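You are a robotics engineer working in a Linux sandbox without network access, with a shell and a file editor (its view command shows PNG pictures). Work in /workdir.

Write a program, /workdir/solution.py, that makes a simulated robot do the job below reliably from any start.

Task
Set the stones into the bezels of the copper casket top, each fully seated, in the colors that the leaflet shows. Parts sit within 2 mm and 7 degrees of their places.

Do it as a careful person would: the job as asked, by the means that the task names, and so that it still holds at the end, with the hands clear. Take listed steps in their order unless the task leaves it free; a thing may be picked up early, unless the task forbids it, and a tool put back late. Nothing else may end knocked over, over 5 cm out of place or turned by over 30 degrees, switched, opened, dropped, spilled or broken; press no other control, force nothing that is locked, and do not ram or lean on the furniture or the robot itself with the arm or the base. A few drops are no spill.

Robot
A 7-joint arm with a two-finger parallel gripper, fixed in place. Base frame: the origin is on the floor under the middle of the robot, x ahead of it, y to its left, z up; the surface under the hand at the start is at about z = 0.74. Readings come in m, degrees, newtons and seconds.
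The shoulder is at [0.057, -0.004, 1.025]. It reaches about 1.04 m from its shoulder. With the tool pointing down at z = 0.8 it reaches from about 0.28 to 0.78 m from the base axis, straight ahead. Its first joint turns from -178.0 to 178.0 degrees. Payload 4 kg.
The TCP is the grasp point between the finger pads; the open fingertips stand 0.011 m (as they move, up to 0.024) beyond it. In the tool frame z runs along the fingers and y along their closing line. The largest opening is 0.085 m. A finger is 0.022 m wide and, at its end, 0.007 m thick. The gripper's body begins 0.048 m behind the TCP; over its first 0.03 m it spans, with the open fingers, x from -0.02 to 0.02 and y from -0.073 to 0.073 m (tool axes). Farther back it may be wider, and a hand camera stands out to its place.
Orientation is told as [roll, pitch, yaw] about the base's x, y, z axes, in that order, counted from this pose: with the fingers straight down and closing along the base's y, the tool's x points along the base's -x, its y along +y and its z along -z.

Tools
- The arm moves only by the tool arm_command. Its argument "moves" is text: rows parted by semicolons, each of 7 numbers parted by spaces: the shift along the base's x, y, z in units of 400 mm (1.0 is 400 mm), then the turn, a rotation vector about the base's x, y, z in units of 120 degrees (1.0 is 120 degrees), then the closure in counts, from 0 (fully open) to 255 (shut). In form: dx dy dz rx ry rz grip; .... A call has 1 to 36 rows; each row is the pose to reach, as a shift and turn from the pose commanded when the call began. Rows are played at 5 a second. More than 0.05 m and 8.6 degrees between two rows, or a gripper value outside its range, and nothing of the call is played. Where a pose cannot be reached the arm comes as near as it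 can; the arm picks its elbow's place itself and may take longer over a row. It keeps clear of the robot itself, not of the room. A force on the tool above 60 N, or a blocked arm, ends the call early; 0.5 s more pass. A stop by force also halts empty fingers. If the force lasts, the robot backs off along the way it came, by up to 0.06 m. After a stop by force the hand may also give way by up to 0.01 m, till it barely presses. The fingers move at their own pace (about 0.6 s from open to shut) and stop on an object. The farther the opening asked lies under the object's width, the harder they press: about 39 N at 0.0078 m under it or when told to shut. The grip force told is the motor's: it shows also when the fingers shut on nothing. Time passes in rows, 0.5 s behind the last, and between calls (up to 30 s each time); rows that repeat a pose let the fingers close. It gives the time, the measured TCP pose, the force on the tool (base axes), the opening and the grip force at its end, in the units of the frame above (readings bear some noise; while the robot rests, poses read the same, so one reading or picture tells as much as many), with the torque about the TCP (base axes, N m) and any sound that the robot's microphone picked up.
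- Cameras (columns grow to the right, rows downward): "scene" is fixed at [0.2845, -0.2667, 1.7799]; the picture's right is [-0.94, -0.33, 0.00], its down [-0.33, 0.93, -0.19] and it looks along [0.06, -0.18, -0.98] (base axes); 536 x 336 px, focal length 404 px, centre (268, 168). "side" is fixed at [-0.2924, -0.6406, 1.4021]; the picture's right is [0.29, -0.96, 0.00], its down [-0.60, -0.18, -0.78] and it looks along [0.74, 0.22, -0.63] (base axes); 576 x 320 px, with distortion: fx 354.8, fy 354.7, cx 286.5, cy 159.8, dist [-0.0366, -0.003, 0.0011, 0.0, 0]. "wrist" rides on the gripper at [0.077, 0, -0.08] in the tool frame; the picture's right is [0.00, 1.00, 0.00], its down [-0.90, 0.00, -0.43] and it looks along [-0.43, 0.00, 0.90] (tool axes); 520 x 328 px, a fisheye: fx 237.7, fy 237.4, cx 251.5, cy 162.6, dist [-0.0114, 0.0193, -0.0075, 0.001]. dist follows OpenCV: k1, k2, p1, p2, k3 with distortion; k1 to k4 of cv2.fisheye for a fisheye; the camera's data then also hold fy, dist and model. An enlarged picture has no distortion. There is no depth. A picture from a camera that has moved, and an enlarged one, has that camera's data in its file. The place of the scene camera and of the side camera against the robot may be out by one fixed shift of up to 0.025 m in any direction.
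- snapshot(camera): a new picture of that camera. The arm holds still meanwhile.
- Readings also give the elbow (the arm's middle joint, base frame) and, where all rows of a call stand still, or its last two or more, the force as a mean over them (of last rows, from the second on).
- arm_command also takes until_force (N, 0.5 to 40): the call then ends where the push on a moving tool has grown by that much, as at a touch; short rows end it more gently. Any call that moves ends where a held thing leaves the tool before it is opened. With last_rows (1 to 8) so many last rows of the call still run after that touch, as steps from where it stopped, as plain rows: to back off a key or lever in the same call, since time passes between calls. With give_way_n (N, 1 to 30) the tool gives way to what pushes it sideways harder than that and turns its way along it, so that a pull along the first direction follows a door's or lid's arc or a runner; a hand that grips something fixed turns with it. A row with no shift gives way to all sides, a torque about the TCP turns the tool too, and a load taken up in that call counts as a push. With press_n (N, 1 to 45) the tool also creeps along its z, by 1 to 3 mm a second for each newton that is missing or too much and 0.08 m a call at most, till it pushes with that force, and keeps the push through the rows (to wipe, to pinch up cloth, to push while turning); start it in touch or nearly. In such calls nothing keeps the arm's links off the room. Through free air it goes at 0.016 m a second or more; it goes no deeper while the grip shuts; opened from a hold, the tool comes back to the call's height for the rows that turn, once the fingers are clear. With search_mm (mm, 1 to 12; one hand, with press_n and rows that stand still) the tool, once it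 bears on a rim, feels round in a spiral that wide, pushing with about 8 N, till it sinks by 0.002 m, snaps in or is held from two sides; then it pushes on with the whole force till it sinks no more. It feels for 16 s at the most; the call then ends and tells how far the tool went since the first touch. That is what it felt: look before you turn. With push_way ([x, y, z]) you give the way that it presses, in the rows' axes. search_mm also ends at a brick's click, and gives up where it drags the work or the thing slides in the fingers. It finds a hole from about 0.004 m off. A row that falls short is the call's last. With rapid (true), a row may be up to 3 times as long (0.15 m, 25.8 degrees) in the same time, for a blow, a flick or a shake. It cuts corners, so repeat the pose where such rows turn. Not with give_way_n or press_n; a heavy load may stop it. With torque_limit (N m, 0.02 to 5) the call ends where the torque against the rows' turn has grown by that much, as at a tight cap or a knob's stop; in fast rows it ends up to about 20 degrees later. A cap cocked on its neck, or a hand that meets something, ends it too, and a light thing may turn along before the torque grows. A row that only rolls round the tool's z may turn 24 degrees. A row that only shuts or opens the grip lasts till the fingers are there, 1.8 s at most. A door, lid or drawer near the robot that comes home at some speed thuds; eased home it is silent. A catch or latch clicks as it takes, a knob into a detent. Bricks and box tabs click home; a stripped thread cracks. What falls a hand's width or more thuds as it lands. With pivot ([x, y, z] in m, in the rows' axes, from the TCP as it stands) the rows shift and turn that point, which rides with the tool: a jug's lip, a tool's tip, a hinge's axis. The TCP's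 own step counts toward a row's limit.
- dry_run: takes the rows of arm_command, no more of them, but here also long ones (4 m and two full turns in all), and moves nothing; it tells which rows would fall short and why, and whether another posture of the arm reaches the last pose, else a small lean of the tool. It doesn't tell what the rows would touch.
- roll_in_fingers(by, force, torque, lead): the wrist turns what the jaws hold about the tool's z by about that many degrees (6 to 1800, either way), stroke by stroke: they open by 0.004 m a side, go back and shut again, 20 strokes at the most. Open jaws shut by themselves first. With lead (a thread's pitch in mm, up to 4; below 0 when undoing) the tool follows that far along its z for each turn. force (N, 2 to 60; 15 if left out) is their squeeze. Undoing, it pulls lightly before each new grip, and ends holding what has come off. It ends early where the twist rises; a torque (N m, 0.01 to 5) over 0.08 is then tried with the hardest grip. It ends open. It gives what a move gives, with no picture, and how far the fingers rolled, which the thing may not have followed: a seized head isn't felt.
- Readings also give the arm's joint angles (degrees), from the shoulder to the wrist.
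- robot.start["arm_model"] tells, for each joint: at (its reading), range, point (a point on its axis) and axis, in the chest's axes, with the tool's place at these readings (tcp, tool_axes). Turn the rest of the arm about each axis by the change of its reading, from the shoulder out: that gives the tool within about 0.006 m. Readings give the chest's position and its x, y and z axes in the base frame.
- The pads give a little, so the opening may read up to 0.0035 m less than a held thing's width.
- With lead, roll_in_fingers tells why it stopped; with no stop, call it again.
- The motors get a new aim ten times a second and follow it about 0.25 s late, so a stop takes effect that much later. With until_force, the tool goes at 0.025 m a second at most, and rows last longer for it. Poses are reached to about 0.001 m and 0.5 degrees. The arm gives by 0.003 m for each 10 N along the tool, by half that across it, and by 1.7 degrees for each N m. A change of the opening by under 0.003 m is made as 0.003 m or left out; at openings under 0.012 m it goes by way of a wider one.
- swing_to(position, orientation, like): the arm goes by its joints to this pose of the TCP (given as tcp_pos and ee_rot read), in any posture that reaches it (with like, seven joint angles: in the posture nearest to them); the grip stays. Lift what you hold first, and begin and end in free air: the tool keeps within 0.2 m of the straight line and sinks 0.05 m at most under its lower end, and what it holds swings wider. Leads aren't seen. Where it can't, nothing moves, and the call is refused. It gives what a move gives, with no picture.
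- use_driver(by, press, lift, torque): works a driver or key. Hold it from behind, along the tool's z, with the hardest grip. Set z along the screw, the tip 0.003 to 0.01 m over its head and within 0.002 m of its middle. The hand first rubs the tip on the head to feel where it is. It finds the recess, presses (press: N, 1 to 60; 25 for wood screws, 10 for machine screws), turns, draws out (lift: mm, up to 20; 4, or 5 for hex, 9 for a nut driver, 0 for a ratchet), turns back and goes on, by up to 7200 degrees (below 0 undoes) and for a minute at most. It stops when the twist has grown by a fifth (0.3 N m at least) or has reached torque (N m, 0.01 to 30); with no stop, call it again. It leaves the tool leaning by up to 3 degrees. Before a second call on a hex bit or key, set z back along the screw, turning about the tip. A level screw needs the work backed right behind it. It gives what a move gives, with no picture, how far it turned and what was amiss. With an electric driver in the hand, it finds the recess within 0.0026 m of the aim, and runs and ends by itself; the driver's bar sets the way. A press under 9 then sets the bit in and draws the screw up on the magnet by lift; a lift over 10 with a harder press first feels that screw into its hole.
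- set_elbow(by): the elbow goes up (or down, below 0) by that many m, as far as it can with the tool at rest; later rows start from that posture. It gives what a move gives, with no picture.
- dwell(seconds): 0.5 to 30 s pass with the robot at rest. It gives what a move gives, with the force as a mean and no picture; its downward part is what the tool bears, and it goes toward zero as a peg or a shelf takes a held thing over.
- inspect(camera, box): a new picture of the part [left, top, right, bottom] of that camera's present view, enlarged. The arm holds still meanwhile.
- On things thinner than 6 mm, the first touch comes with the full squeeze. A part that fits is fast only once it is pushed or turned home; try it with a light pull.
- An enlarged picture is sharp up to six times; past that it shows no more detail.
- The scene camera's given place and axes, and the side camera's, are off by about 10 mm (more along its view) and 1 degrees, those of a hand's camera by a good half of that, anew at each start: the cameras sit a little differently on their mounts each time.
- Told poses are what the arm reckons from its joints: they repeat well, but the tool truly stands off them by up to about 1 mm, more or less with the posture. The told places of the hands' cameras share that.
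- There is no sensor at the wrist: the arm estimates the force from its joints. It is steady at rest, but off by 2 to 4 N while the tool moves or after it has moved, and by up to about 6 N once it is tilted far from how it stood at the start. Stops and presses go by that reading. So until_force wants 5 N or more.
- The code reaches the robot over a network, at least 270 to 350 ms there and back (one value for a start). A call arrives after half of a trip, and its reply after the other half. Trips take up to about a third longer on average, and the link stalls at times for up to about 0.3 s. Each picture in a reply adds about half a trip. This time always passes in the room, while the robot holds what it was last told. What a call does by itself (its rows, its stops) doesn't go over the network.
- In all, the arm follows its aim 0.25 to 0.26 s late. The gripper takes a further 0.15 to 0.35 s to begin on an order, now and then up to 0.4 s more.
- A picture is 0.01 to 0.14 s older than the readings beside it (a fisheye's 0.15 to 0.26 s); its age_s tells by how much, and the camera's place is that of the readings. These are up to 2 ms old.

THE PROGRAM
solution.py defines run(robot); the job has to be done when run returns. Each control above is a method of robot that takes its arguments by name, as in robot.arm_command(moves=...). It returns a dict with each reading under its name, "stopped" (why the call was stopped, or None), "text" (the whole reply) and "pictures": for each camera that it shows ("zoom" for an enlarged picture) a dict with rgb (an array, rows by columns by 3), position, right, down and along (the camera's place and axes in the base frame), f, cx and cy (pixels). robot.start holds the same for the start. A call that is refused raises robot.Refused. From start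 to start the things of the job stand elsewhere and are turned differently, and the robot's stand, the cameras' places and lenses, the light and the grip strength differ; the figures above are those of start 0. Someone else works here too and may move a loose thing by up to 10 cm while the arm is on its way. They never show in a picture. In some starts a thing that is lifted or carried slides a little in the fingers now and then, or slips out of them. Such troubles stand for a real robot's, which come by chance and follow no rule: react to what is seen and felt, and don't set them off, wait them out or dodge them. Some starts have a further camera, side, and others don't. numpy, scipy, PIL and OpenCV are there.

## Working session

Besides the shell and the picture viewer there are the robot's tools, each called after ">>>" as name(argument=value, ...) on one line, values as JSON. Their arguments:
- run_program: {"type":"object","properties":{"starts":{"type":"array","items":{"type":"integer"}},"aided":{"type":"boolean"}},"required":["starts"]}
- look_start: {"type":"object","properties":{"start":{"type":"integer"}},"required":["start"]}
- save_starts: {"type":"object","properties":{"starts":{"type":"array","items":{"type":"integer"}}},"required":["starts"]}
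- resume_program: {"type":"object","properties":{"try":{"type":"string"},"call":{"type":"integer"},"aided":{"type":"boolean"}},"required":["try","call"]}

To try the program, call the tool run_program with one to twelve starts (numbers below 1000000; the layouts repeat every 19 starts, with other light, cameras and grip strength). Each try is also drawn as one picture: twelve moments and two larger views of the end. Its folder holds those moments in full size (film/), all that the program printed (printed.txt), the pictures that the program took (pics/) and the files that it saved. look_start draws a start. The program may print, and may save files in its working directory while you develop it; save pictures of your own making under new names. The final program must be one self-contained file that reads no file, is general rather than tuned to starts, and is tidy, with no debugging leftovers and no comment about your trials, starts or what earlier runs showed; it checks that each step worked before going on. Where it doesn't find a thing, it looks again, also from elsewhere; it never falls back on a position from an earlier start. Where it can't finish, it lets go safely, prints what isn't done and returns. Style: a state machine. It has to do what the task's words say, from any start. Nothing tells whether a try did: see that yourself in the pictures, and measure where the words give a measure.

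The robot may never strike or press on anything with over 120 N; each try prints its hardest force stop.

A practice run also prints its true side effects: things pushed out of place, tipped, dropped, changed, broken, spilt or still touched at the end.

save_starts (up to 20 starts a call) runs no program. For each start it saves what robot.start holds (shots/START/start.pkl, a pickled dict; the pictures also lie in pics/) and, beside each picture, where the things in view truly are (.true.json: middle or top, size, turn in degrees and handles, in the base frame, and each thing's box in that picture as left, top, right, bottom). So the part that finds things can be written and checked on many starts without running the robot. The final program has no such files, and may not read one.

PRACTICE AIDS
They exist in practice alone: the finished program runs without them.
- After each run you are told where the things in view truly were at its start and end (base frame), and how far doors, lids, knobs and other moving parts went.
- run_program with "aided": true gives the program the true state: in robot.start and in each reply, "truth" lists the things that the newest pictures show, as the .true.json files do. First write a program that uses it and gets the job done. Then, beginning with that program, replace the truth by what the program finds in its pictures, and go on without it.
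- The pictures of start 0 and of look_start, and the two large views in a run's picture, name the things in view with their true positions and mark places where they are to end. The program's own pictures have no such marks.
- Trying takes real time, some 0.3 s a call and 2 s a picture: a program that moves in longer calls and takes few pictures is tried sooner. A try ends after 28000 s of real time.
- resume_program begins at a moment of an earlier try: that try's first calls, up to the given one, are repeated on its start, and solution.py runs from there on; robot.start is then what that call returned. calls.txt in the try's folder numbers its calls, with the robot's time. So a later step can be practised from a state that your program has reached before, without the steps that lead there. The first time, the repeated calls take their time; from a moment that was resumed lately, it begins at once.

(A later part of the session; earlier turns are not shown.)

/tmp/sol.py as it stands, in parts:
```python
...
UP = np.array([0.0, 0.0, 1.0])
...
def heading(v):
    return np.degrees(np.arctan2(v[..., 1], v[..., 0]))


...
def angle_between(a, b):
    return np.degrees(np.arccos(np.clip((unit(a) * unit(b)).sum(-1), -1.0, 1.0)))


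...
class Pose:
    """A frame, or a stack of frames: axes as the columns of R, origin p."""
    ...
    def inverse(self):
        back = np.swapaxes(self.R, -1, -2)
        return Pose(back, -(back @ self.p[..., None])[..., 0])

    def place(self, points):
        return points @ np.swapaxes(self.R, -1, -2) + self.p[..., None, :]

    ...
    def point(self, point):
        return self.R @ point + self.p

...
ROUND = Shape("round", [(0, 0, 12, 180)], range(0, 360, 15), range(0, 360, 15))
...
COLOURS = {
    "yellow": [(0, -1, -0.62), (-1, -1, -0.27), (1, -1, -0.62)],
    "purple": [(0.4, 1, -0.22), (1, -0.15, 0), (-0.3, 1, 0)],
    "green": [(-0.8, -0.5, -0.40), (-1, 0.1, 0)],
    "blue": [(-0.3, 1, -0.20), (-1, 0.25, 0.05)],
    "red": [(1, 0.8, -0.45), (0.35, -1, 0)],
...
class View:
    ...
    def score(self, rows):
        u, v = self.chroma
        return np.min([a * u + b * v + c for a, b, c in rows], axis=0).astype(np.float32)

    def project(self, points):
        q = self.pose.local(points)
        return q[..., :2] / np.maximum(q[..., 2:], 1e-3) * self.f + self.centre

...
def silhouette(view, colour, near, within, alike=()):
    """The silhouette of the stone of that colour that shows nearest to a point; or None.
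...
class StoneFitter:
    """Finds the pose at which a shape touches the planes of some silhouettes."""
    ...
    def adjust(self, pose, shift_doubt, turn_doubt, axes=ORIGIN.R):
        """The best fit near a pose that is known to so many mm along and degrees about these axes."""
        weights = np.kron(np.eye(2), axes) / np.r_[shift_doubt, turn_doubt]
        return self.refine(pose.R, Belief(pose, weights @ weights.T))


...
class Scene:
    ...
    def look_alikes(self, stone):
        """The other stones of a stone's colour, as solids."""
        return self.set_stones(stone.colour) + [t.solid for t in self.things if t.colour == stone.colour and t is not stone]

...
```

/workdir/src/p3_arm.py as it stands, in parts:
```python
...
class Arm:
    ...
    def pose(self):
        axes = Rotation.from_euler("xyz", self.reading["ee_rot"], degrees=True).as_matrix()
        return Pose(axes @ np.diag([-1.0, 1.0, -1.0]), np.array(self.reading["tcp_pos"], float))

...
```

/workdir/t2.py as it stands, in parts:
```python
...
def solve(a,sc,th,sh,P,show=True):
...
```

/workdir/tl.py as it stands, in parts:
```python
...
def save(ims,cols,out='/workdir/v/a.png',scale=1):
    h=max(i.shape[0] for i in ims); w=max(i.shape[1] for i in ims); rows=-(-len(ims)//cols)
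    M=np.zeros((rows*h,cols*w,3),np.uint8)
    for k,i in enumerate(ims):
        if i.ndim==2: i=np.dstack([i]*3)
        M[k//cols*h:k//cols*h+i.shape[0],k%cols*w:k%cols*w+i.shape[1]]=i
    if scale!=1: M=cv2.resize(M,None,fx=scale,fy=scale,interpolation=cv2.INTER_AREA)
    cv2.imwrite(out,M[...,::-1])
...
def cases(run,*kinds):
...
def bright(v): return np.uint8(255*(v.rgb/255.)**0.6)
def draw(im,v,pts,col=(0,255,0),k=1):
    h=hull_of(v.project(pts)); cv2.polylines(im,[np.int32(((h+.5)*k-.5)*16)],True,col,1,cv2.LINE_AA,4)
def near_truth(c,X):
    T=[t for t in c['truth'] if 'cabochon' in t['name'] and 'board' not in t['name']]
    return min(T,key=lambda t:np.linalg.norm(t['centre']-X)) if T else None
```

```bash
cd /workdir; python3 an.py 009_start13 | head -70
```

```text
== 009_start13
88 142 plan>choose 
88 148 look>plan tilt 90 yaw 155.8 [ 235.3 -774.3 749. ] T[pur d[ 0.3 -0.3 -0. ] yaw 156 tilt 90] 1 fits, best lead ('0.77', '1.17') purple
92 148 plan>approach c24.6 w34 firm 1 pick -30/-22 -> PUT -30/-80 tilt 90 drop 1.1 
104 175 look>plan tilt 89 yaw 75.2 [ -57.4 -626.2 748.9] T[pur d[ 0.6 -0.2 -0.1] yaw 75 tilt 90] 1 fits, best lead ('0.39', '1.02') purple
108 175 plan>approach c15.9 w35 firm 1 pick -60/72 -> PUT 26/34 tilt 15 drop 1.3 
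112 193 grasp>choose w 42.8 f 0 
123 203 plan>approach c13.0 w34 firm 1 pick -15/4 -> PUT -15/-12 tilt 0 drop 1.0 
152 257 choose>look purple [ 287. -719. 758.] r0.75 setbacks 1 
169 285 choose>look purple [ -57. -626. 749.] r0.64 setbacks 1 
169 288 look>survey 
171 305 survey>choose --bbggggprr boards 2 spots 191 
182 316 look>plan tilt 92 yaw 71.5 [ -33. -658.9 748.9] T[pur d[-0. 0.1 -0.1] yaw 71 tilt 90] 1 fits, best lead ('0.72', '0.67') purple
186 316 plan>approach c16.3 w34 firm 1 pick -60/65 -> PUT 30/20 tilt 15 drop 1.3 
190 330 grasp>choose w 42.8 f 0 
195 330 choose>look purple [ -32. -660. 749.] r0.67 setbacks 1 
195 336 look>plan tilt 92 yaw 102.8 [ -24.2 -663.4 749. ] T[pur d[-0.2 0.6 0. ] yaw 102 tilt 90] 1 fits, best lead ('0.49', '0.75') purple
200 336 plan>approach c16.3 w34 firm 1 pick 15/-86 -> PUT -60/3 tilt 23 drop 1.4 
 STOP stopped in row 3: the held thing left the tool; the commanded pose is now the measured one []
206 352 put_down EXC Slipped()
208 353 after_slip>survey 
209 371 survey>choose ---bbggggprr boards 2 spots 197 
220 371 choose>look purple [ -17. -658. 749.] r0.66 setbacks 1 
220 381 look>plan tilt 90 yaw -7.8 [ -16.8 -657.1 749.2] T[pur d[ 0.2 -0.1 0.2] yaw -8 tilt 90] 1 fits, best lead ('0.71', '1.34') purple
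224 381 plan>approach c16.1 w34 firm 1 pick -60/-16 -> PUT 30/34 tilt 15 drop 1.4 
228 398 grasp>choose w 42.4 f 0 
233 398 choose>look purple [ -16. -658. 749.] r0.66 setbacks 2 
233 402 look>survey 
236 418 survey>choose --bbggggprr boards 2 spots 192 
247 430 look>plan tilt 89 yaw 177.3 [ -17.2 -687.6 749.4] T[pur d[ 0.8 -0.6 0.4] yaw 178 tilt 90] 1 fits, best lead ('0.51', '0.93') purple
251 430 plan>approach c21.4 w17 firm 1 pick 0/-86 -> PUT -0/86 tilt 89 drop 1.2 
265 461 look>plan tilt 89 yaw -15.1 [ -57.9 -591.6 749.2] T[pur d[0.1 0.4 0.2] yaw -15 tilt 90] 1 fits, best lead ('0.58', '1.33') purple
269 461 plan>approach c16.2 w34 firm 1 pick -60/-19 -> PUT 26/34 tilt 15 drop 1.3 
273 478 grasp>choose w 42.0 f 0 
278 478 choose>look purple [ -57. -593. 749.] r0.60 setbacks 1 
278 482 look>survey 
281 498 survey>choose ---bbggggprr boards 2 spots 189 
292 507 look>plan tilt 91 yaw -9.9 [ -70.6 -608.2 748.7] T[pur d[ 0.4 -0.2 -0.3] yaw -10 tilt 90] 1 fits, best lead ('0.59', '1.23') purple
296 507 plan>approach c15.8 w35 firm 1 pick -60/-13 -> PUT 30/20 tilt 15 drop 1.3 
300 524 grasp>choose w 42.8 f 0 
305 524 choose>look purple [ -70. -609. 749.] r0.62 setbacks 1 
305 547 look>choose 
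318 551 look>plan tilt 91 yaw 78.8 [ -77. -628.3 750.2] T[pur d[1. 0.7 1.2] yaw 79 tilt 90] 1 fits, best lead ('0.55', '0.89') purple
322 551 plan>approach c22.7 w17 firm 1 pick -0/1 -> PUT -0/-84 tilt 91 drop 1.0 
334 577 look>plan tilt 90 yaw -16.2 [-163.5 -591.8 749.1] T[pur d[-0.5 0.2 0.1] yaw -16 tilt 90] 1 fits, best lead ('0.53', '1.24') purple
338 577 plan>approach c15.4 w35 firm 1 pick -45/-11 -> PUT 30/20 tilt 21 drop 1.5 
 STOP stopped in row 3: the held thing left the tool; the commanded pose is now the measured one []
345 590 put_down EXC Slipped()
347 592 after_slip>survey 
348 611 survey>choose --bbggggrr boards 2 spots 195 
360 627 survey>choose --bbggggrr boards 2 spots 216 
 STOP None ['row 6 (row 6: joint 1 at its end (1 is at the shoulder); short by 0.022 m and 2.0 degrees)']
374 685 survey EXC Blocked()
 STOP None ['row 2 (row 2: joint 1 at its end (1 is at the shoulder); short by 0.007 m and 0.0 degrees)']
410 688 after_block>survey 
 STOP None ['row 11 (row 11: joint 1 at its end (1 is at the shoulder); short by 0.023 m and 2.0 degrees)']
412 722 survey EXC Blocked()
 STOP None ['row 2 (row 2: joint 1 at its end (1 is at the shoulder); short by 0.008 m and 0.0 degrees)']
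432 725 after_block>survey 
 STOP None ['row 11 (row 11: joint 1 at its end (1 is at the shoulder); short by 0.016 m and 1.0 degrees)']
434 760 survey EXC Blocked()
 STOP None ['row 1 (row 1: joint 1 at its end (1 is at the shoulder); short by 0.004 m and 0.0 degrees)']
454 762 after_block>survey 
 STOP None ['row 11 (row 11: joint 1 at its end (1 is at the shoulder); short by 0.022 m and 2.0 degrees)']
456 797 survey EXC Blocked()
 STOP None ['row 2 (row 2: joint 1 at its end (1 is at the shoulder); short by 0.008 m and 0.0 degrees)']
476 799 after_block>survey 
 STOP None ['row 11 (row 11: joint 1 at its end (1 is at the shoulder); short by 0.023 m and 2.0 degrees)']
478 834 survey EXC Blocked()
 STOP None ['row 2 (row 2: joint 1 at its end (1 is at the shoulder); short by 0.008 m and 0.0 degrees)']
```

```bash
cd /workdir
(python3 replay.py 009_start7; python3 replay.py 009_start13) & (python3 replay.py 009_start5; python3 replay.py 009_start10); wait
cat > t5.py <<'E'
exec(open('tl.py').read())
ims=[]
def contour(im,v,col,k=2):
    cs,_=cv2.findContours(np.uint8(cv2.resize(v.score(COLOURS[col]),None,fx=k,fy=k)>0),cv2.RETR_EXTERNAL,cv2.CHAIN_APPROX_NONE); cv2.drawContours(im,cs,-1,(255,0,255),1)
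for c,j,v in cases('009_start7','aim','insert'):
    if j.stone.colour!='green' or c['n'] not in (176+1,197+1,201,203,229+1,233,264,289): continue
    a=j.arm; ex=a.pose@j.held
    im=cv2.resize(bright(v),None,fx=2,fy=2) if c['kind']=='aim' else cv2.resize(bright(v),None,fx=1.5,fy=1.5); k=2 if c['kind']=='aim' else 1.5
    contour(im,v,'green',k); draw(im,v,ex.place(j.shape.vertices),(255,255,0),k)
    x,y=(v.project(ex.point(j.shape.middle))*k).astype(int); ims.append(im[y-260:y+220,x-160:x+160]); print(c['n'],c['kind'],near_truth(c,ex.p))
save(ims,4)
E
python3 t5.py | cut -c1-200
```

```text
129 cases
221 cases
288 cases
183 casesTraceback (most recent call last):
  File "/workdir/t5.py", line 11, in <module>
    save(ims,4)
    ~~~~^^^^^^^
  File "<string>", line 16, in save
ValueError: max() iterable argument is empty
```

View /workdir/v/a.png

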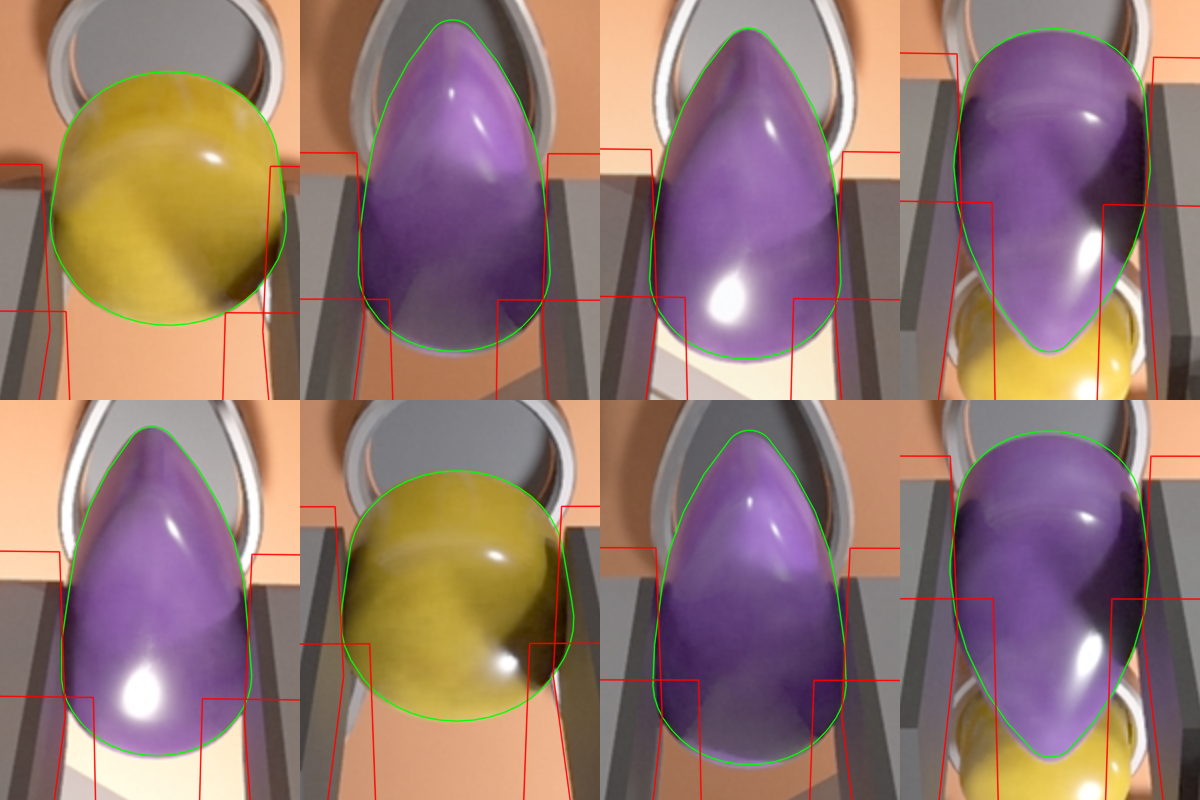

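```bash
cd /workdir; cat >> tl.py <<'E'
def contour(im,v,col,k=2):
    cs,_=cv2.findContours(np.uint8(cv2.resize(v.score(COLOURS[col]),None,fx=k,fy=k)>0),cv2.RETR_EXTERNAL,cv2.CHAIN_APPROX_NONE); cv2.drawContours(im,cs,-1,(255,0,255),1)
def crop(im,v,X,k,w,h):
    x,y=(v.project(X)*k).astype(int); im=np.pad(im,((h,h),(w,w),(0,0))); return im[y+h-h//2:y+h+h//2,x+w-w//2:x+w+w//2]
E
cat > t5.py <<'E'
exec(open('tl.py').read())
ims=[]
for c,j,v in cases('009_start7','aim','insert'):
    if j.stone.colour!='green' or c['n'] not in (176,197,200,202,229,232,263,288): continue
    a=j.arm; ex=a.pose@j.held; k=2 if c['kind']=='aim' else 1.5
    im=cv2.resize(bright(v),None,fx=k,fy=k)
    contour(im,v,'green',k); draw(im,v,ex.place(j.shape.vertices),(255,255,0),k)
    ims.append(crop(im,v,ex.point(j.shape.middle)-UP*.005,k,340,520)); t=near_truth(c,ex.p); print(c['n'],c['kind'],t['centre'],t['yaw'],t['tilt'],ex.point(j.shape.middle),heading(ex.R[:,0]).round())
save(ims,4)
E
python3 t5.py | cut -c1-200
```

```text
176 aim [0.635, -0.25, 0.794] 113.0 0 [ 0.633 -0.25   0.794] 113.0
197 aim [0.591, -0.062, 0.794] -66.0 1 [ 0.59  -0.062  0.794] -67.0
200 insert [0.589, -0.061, 0.771] -64.0 5 [ 0.589 -0.06   0.771] -67.0
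202 aim [0.589, -0.063, 0.782] -64.0 5 [ 0.589 -0.062  0.783] -66.0
229 aim [0.589, -0.062, 0.793] 115.0 2 [ 0.589 -0.062  0.794] -67.0
232 insert [0.589, -0.062, 0.773] 119.0 4 [ 0.59  -0.063  0.774] -67.0
263 aim [0.59, -0.062, 0.794] 114.0 0 [ 0.589 -0.062  0.795] -67.0
288 insert [0.587, -0.247, 0.773] 67.0 1 [ 0.586 -0.249  0.772] 64.0
```

View /workdir/v/a.png

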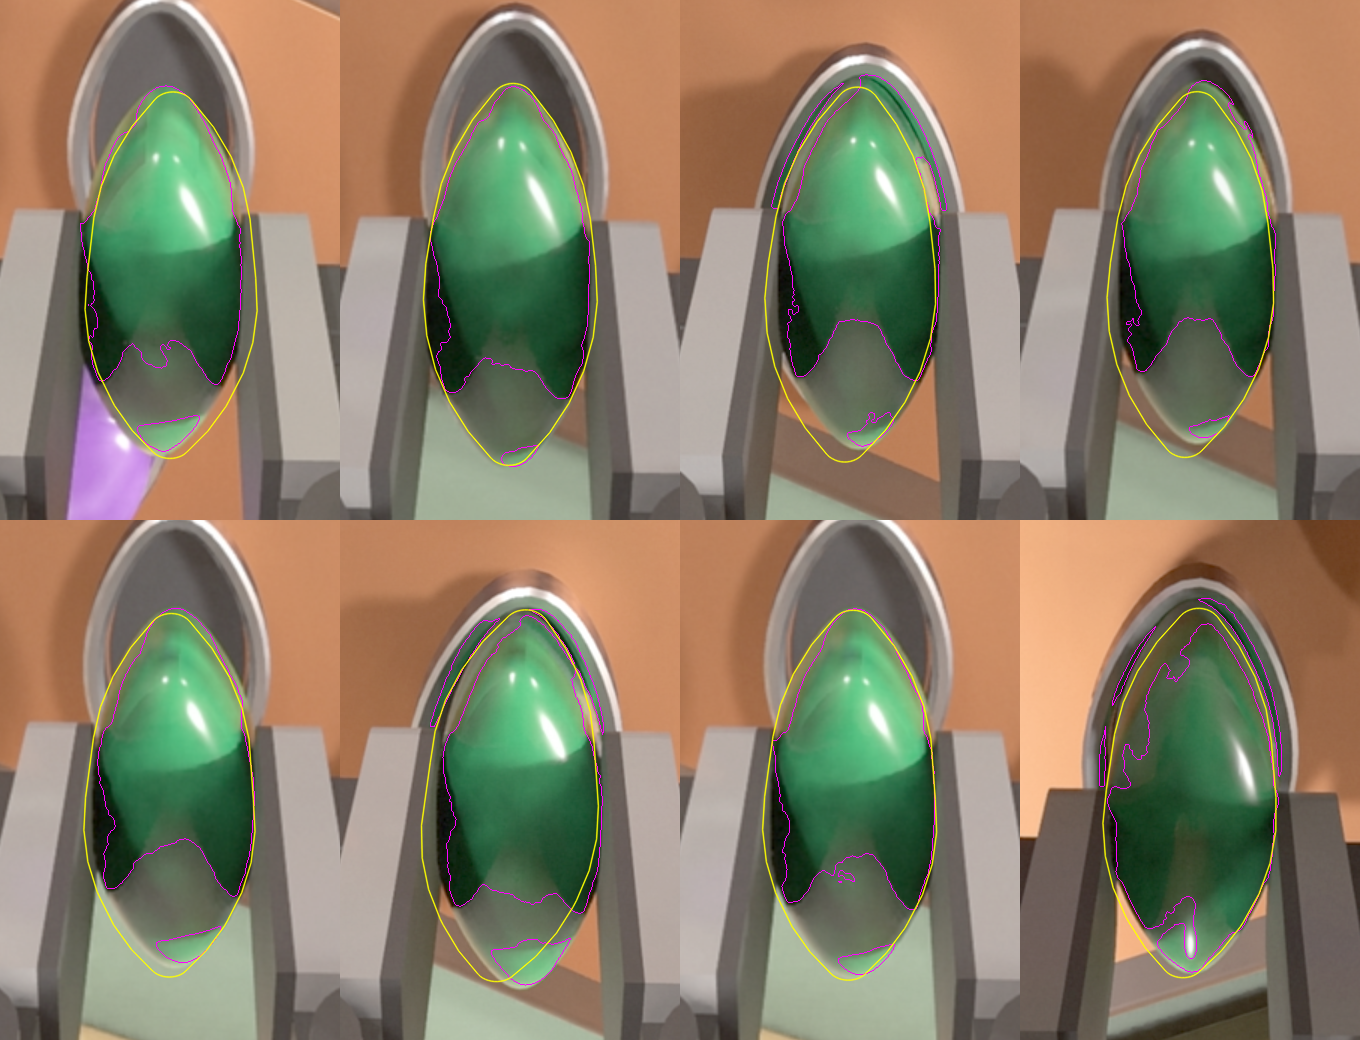

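```bash
cd /workdir; cat > t6.py <<'E'
exec(open('tl.py').read())
RUNS=sys.argv[1:] or ('009_start7','009_start5','009_start10','009_start13')
rows={}
for run in RUNS:
  prev=None
  for c,j,v in cases(run,'aim','approach'):
    first=prev=='approach'; prev=c['kind']
    if c['kind']!='aim' or not first: continue
    a=j.arm; ex=a.pose@j.held; T=near_truth(c,ex.p); sh=j.shape
    s=silhouette(v,j.stone.colour,ex.point(sh.middle),0.015,j.scene.look_alikes(j.stone))
    r=StoneFitter(sh,[s]).adjust(ex,(3,1.5,.3),(.3,.5,6),a.pose.R); per=360/len(sh.turns)
    ye=lambda P: 0 if sh is ROUND else (heading(P.R[:,0])-T['yaw']+per/2)%per-per/2
    h=a.pose.inverse()@r.pose
    tool_yaw=0 if sh is ROUND else (T['yaw']-heading(a.pose.R[:,0])+45)%90-45
    rows.setdefault(j.stone.colour,[]).append('%s:%d ye %.1f>%.1f true-tool %.1f tilt %d y %.1f>%.1f dx %.1f c%.1f'%(run[9:],c['n'],ye(ex),ye(r.pose),tool_yaw,T['tilt'],j.held.p[1]*1000,h.p[1]*1000,(h.p[0]-j.held.p[0])*1000,r.cost))
for k,r in rows.items():
    print(k)
    for i in range(0,len(r),2): print('  ',' | '.join(r[i:i+2]))
E
python3 t6.py
```

```text
yellow
   7:49 ye 0.0>0.0 true-tool 0.0 tilt 0 y -0.1>0.6 dx -0.0 c0.5 | 5:41 ye 0.0>0.0 true-tool 0.0 tilt 0 y -0.1>0.6 dx 0.4 c0.6
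   10:47 ye 0.0>0.0 true-tool 0.0 tilt 0 y 0.0>-0.6 dx -0.1 c0.9 | 13:44 ye 0.0>0.0 true-tool 0.0 tilt 0 y -0.4>0.3 dx -0.1 c1.0
purple
   7:67 ye -0.4>-0.8 true-tool 0.6 tilt 1 y -0.2>-0.0 dx 0.1 c0.8 | 7:84 ye -2.4>-0.9 true-tool 2.3 tilt 0 y 0.1>0.4 dx 0.7 c0.3
   7:122 ye 0.8>-2.1 true-tool -0.5 tilt 2 y -0.9>-0.1 dx -0.7 c0.5 | 7:142 ye 0.6>0.1 true-tool -0.6 tilt 1 y -0.7>0.4 dx -0.1 c0.1
   7:159 ye 0.4>-0.1 true-tool -0.6 tilt 0 y 0.5>0.6 dx 0.1 c0.4 | 5:58 ye 0.7>-0.5 true-tool -0.6 tilt 1 y -0.7>1.5 dx -0.5 c0.3
   5:94 ye 1.0>1.2 true-tool -0.9 tilt 1 y -0.6>0.7 dx 0.5 c0.2 | 5:111 ye 1.0>0.5 true-tool -1.2 tilt 0 y -0.9>0.4 dx 0.5 c0.4
   5:129 ye 0.2>0.3 true-tool -0.1 tilt 1 y -0.4>0.6 dx 0.2 c0.3 | 5:146 ye 1.5>0.7 true-tool -1.7 tilt 2 y 0.3>0.7 dx -1.5 c1.1
   10:64 ye -0.5>-0.4 true-tool 0.1 tilt 0 y -0.3>-0.7 dx 0.3 c0.8 | 10:83 ye 0.7>-0.5 true-tool -0.5 tilt 1 y 0.7>0.0 dx 0.1 c0.6
   10:101 ye -0.3>-0.3 true-tool 0.0 tilt 1 y 0.2>0.5 dx 0.3 c0.3 | 10:180 ye -0.1>-0.4 true-tool 0.2 tilt 0 y 0.9>-0.0 dx 0.3 c0.5
   10:197 ye -0.5>-0.7 true-tool 0.5 tilt 0 y -0.1>0.3 dx -0.2 c0.6 | 13:61 ye -0.1>-0.0 true-tool 0.2 tilt 1 y 0.2>-1.0 dx 0.5 c0.7
   13:78 ye 0.7>0.3 true-tool -0.7 tilt 0 y -0.4>0.1 dx 0.2 c0.3 | 13:146 ye 0.7>-0.6 true-tool -0.8 tilt 0 y -0.4>0.5 dx 0.9 c0.3
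   13:163 ye 0.1>0.6 true-tool 0.3 tilt 0 y 0.1>-0.1 dx 0.7 c0.4
green
   7:176 ye 0.3>-2.1 true-tool -0.3 tilt 0 y 0.8>-0.6 dx 0.7 c2.6 | 7:197 ye -0.8>-2.5 true-tool 0.6 tilt 1 y -0.5>-0.9 dx -0.5 c2.5
   7:229 ye -1.6>-6.6 true-tool 1.7 tilt 2 y -0.5>-1.3 dx 0.7 c2.7 | 7:263 ye -1.2>-5.3 true-tool 0.9 tilt 0 y -0.2>-1.1 dx 0.2 c2.4
   7:285 ye -0.7>-3.4 true-tool 1.0 tilt 0 y 0.2>0.2 dx -1.7 c1.3 | 7:312 ye -1.2>-1.3 true-tool 0.9 tilt 4 y -0.3>1.0 dx -0.3 c0.9
   5:183 ye 0.2>1.3 true-tool 0.1 tilt 0 y 0.2>1.0 dx 0.4 c2.3 | 5:227 ye 1.2>0.2 true-tool -1.3 tilt 1 y -0.5>0.2 dx -1.0 c0.6
   5:250 ye 2.5>3.3 true-tool -2.2 tilt 2 y -0.5>1.2 dx -0.5 c2.9 | 5:278 ye 3.8>-1.4 true-tool -3.8 tilt 0 y -0.6>-0.1 dx -2.4 c1.1
   5:319 ye -1.4>4.3 true-tool 1.9 tilt 11 y -0.1>0.1 dx 0.4 c2.0 | 5:476 ye 1.1>-1.2 true-tool -1.1 tilt 1 y -0.1>0.6 dx -1.9 c1.0
   10:217 ye 0.3>-2.1 true-tool -0.2 tilt 0 y 0.1>-1.0 dx -0.4 c2.8 | 10:234 ye 0.0>-0.2 true-tool 0.2 tilt 0 y 0.1>-0.6 dx -0.4 c0.6
   10:254 ye 0.2>-0.9 true-tool -0.3 tilt 1 y -0.4>-0.6 dx -0.5 c2.8 | 10:271 ye 1.1>-0.1 true-tool -1.0 tilt 1 y -0.0>-0.5 dx -1.7 c1.0
   10:569 ye -0.8>-1.5 true-tool 1.0 tilt 0 y 0.1>0.4 dx 0.0 c1.2
blue
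   7:329 ye -0.1>1.7 true-tool 0.1 tilt 0 y 0.2>-0.4 dx -0.1 c0.7 | 7:365 ye -0.8>-0.4 true-tool 0.5 tilt 0 y 0.0>-0.1 dx 0.3 c1.2
   5:582 ye -0.4>2.8 true-tool -0.0 tilt 1 y 0.2>-0.2 dx -0.6 c0.9 | 5:600 ye 0.2>1.6 true-tool 0.0 tilt 0 y -0.5>0.1 dx -0.1 c0.7
   5:628 ye 0.5>1.6 true-tool -0.5 tilt 0 y 0.6>0.8 dx -1.0 c0.7 | 10:345 ye 0.2>-7.6 true-tool -0.3 tilt 1 y 0.3>-1.8 dx 1.4 c1.7
   10:367 ye 0.7>2.3 true-tool -0.7 tilt 0 y 0.4>-0.1 dx -0.1 c1.3
red
   7:346 ye 0.1>0.9 true-tool 0.1 tilt 0 y -0.0>0.3 dx 0.4 c0.4 | 7:385 ye -0.9>0.8 true-tool 0.7 tilt 0 y 0.2>-0.3 dx 0.3 c0.5
   5:503 ye 1.1>1.9 true-tool -0.9 tilt 172 y -0.3>0.3 dx -2.0 c0.3 | 5:565 ye 0.0>2.1 true-tool -0.1 tilt 0 y -0.0>1.0 dx 0.3 c0.9
   5:647 ye -0.7>2.4 true-tool 0.6 tilt 0 y 0.4>0.2 dx 0.7 c1.4 | 10:291 ye 0.7>-6.3 true-tool -0.6 tilt 0 y -0.2>-2.2 dx 0.8 c1.4
   10:318 ye -0.5>2.8 true-tool 0.2 tilt 1 y -0.1>-1.1 dx 0.8 c1.4
```

```bash
cd /workdir; cat > t6.py <<'E'
exec(open('tl.py').read())
RUNS=sys.argv[1:] or ('009_start7','009_start5','009_start10','009_start13')
D=[]
for run in RUNS:
  prev=None
  for c,j,v in cases(run,'aim','approach'):
    first=prev=='approach'; prev=c['kind']
    if c['kind']!='aim' or not first: continue
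    a=j.arm; ex=a.pose@j.held; T=near_truth(c,ex.p); sh=j.shape
    if T['tilt']>8: continue
    s=silhouette(v,j.stone.colour,ex.point(sh.middle),0.015,j.scene.look_alikes(j.stone))
    D.append((run,c['n'],j.stone.colour,sh,a.pose,j.held,s,T,v))
def ev(name,f,show=False):
    E=[]
    for run,n,col,sh,tool,held,s,T,v in D:
        P=f(sh,tool,held,s); per=360/len(sh.turns)
        E.append(np.r_[(P.point(sh.middle)-T['centre'])*1000,0 if sh is ROUND else (heading(P.R[:,0])-T['yaw']+per/2)%per-per/2])
    E=np.array(E); runs=np.array([d[0] for d in D]); cols=np.array([d[2][0] for d in D])
    for r in RUNS: E[runs==r,:3]-=np.median(E[runs==r,:3],axis=0)
    E[:,:3]=[d[4].R.T@e for d,e in zip(D,E[:,:3])]
    print(name,*['%s rms %s max %s'%(k,np.sqrt((E[m][:,[0,1,3]]**2).mean(0)).round(2),np.abs(E[m][:,[0,1,3]]).max(0).round(1)) for k,m in (('p',(cols=='p')|(cols=='y')),('g',cols=='g'),('s',(cols=='r')|(cols=='b')))],sep=' | ')
    if show:
        for d,e in zip(D,E):
            if abs(e[0])>1 or abs(e[1])>1: print('    ',d[0],d[1],d[2],e.round(1))
def centred(sh,held): return Pose(held.R,held.p*[1,0,1])
ev('prior',lambda sh,t,h,s:t@h)
ev('centred',lambda sh,t,h,s:t@centred(sh,h),True)
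ev('old',lambda sh,t,h,s:StoneFitter(sh,[s]).adjust(t@h,(3,1.5,.3),(.3,.5,6),t.R).pose,True)
for sd,td in (((.5,.3,.1),(.1,.2,.4)),((.3,.2,.1),(.1,.2,.25)),((1,.3,.1),(.1,.2,.25)),((.2,.1,.1),(.1,.2,.15))):
    ev(str((sd,td)),lambda sh,t,h,s:StoneFitter(sh,[s]).adjust(t@centred(sh,h),sd,td,t.R).pose)
E
python3 t6.py
```

```text
prior | p rms [0.68 0.71 0.78] max [1.8 1.4 2.4] | g rms [0.74 0.62 1.4 ] max [1.5 1.2 3.8] | s rms [0.52 0.57 0.53] max [1.3 1.  0.9]
centred | p rms [0.59 0.6  0.78] max [1.7 1.7 2.4] | g rms [0.81 0.48 1.4 ] max [1.6 1.1 3.8] | s rms [0.48 0.38 0.53] max [1.2 0.7 0.9]
     009_start7 84 purple [-1.2  0.2 -0.1 -2.4]
     009_start7 176 green [-1.6  0.1 -0.1  0.3]
     009_start5 146 purple [ 1.7 -0.4 -0.6  1.5]
     009_start5 278 green [ 1.2  0.8 -0.1  3.8]
     009_start10 101 purple [ 0.5 -1.7 -0.6 -0.3]
     009_start10 197 purple [ 0.6 -1.1  0.3 -0.5]
     009_start10 234 green [-0.5  1.1 -0.6  0. ]
     009_start10 318 red [-1.2  0.3  0.7 -0.5]
old | p rms [0.48 0.33 0.67] max [1.2 0.5 2.1] | g rms [0.93 0.8  2.73] max [1.6 1.9 6.6] | s rms [0.58 0.67 3.26] max [1.1 1.6 7.6]
     009_start7 176 green [-1.1 -0.4  0.  -2.1]
     009_start7 197 green [-1.3 -0.5 -0.2 -2.5]
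     009_start7 229 green [ 0.1 -1.9 -0.7 -6.6]
     009_start7 263 green [-0.5 -1.2 -0.4 -5.3]
     009_start5 250 green [-0.3  1.4 -0.5  3.3]
     009_start5 628 blue [-1.   0.4 -0.   1.6]
     009_start5 647 red [ 1.1 -0.1 -1.9  2.4]
     009_start10 234 green [-1.6  0.5  0.  -0.2]
     009_start10 271 green [-1.6 -0.4  0.3 -0.1]
     009_start10 291 red [ 0.5 -1.6  0.3 -6.3]
     009_start10 345 blue [ 0.8 -1.6  0.5 -7.6]
     009_start10 569 green [-1.2  0.6  0.1 -1.5]
     009_start13 163 purple [ 1.2 -0.2 -0.6  0.6]
((0.5, 0.3, 0.1), (0.1, 0.2, 0.4)) | p rms [0.44 0.38 0.59] max [1.2 0.9 1.6] | g rms [0.71 0.46 1.2 ] max [1.2 0.9 2.1] | s rms [0.57 0.29 0.58] max [1.5 0.5 1. ]
((0.3, 0.2, 0.1), (0.1, 0.2, 0.25)) | p rms [0.46 0.45 0.65] max [1.1 1.3 2. ] | g rms [0.65 0.46 1.27] max [1.3 0.9 3. ] | s rms [0.49 0.32 0.53] max [1.1 0.5 0.8]
((1, 0.3, 0.1), (0.1, 0.2, 0.25)) | p rms [0.46 0.37 0.65] max [1.3 1.  2. ] | g rms [0.72 0.48 1.27] max [1.2 1.  3. ] | s rms [0.66 0.29 0.54] max [1.8 0.5 0.8]
((0.2, 0.1, 0.1), (0.1, 0.2, 0.15)) | p rms [0.5  0.53 0.72] max [1.1 1.5 2.2] | g rms [0.69 0.48 1.35] max [1.4 1.  3.5] | s rms [0.47 0.34 0.53] max [0.9 0.5 0.8]
```

```bash
cd /workdir; cat >> tl.py <<'E'
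def planes(im,v,s,k=2,col=(255,0,255)):
    """draws the tangent lines' polygon corners"""
    n=s.normals@v.pose.R; a=n[:,:2]/np.linalg.norm(n[:,:2],axis=1,keepdims=True); e=-n[:,2]/np.linalg.norm(n[:,:2],axis=1)
    for i in range(len(n)):
        j=(i+1)%len(n); h=(i-1)%len(n); pts=[]
        for m in (h,j):
            if angle_between(a[i],a[m])<7: pts.append(np.linalg.solve(a[[i,m]],e[[i,m]])*v.f+v.centre)
        if len(pts)==2: cv2.polylines(im,[np.int32(((np.array(pts)+.5)*k-.5)*16)],False,col,1,cv2.LINE_AA,4)
E
cat > t5.py <<'E'
exec(open('tl.py').read())
ims=[]
for run,lo,hi in (('009_start5',264,277),('009_start5',233,247),('009_start7',163,173),('009_start10',256,268)):
  row=[]
  for c,j,v in cases(run,'look','approach'):
    if not lo<=c['n']<=hi or j.stone.colour!='green': continue
    k=2; im=cv2.resize(bright(v),None,fx=k,fy=k); s=silhouette(v,'green',j.stone.centre,.02,j.scene.look_alikes(j.stone))
    if s: planes(im,v,s)
    row.append(crop(im,v,j.stone.centre,k,440,440))
  ims+=row[:2]+row[-1:]
save(ims,3,scale=0.85)
E
python3 t5.py | cut -c1-200
```

```text
(no output)
```

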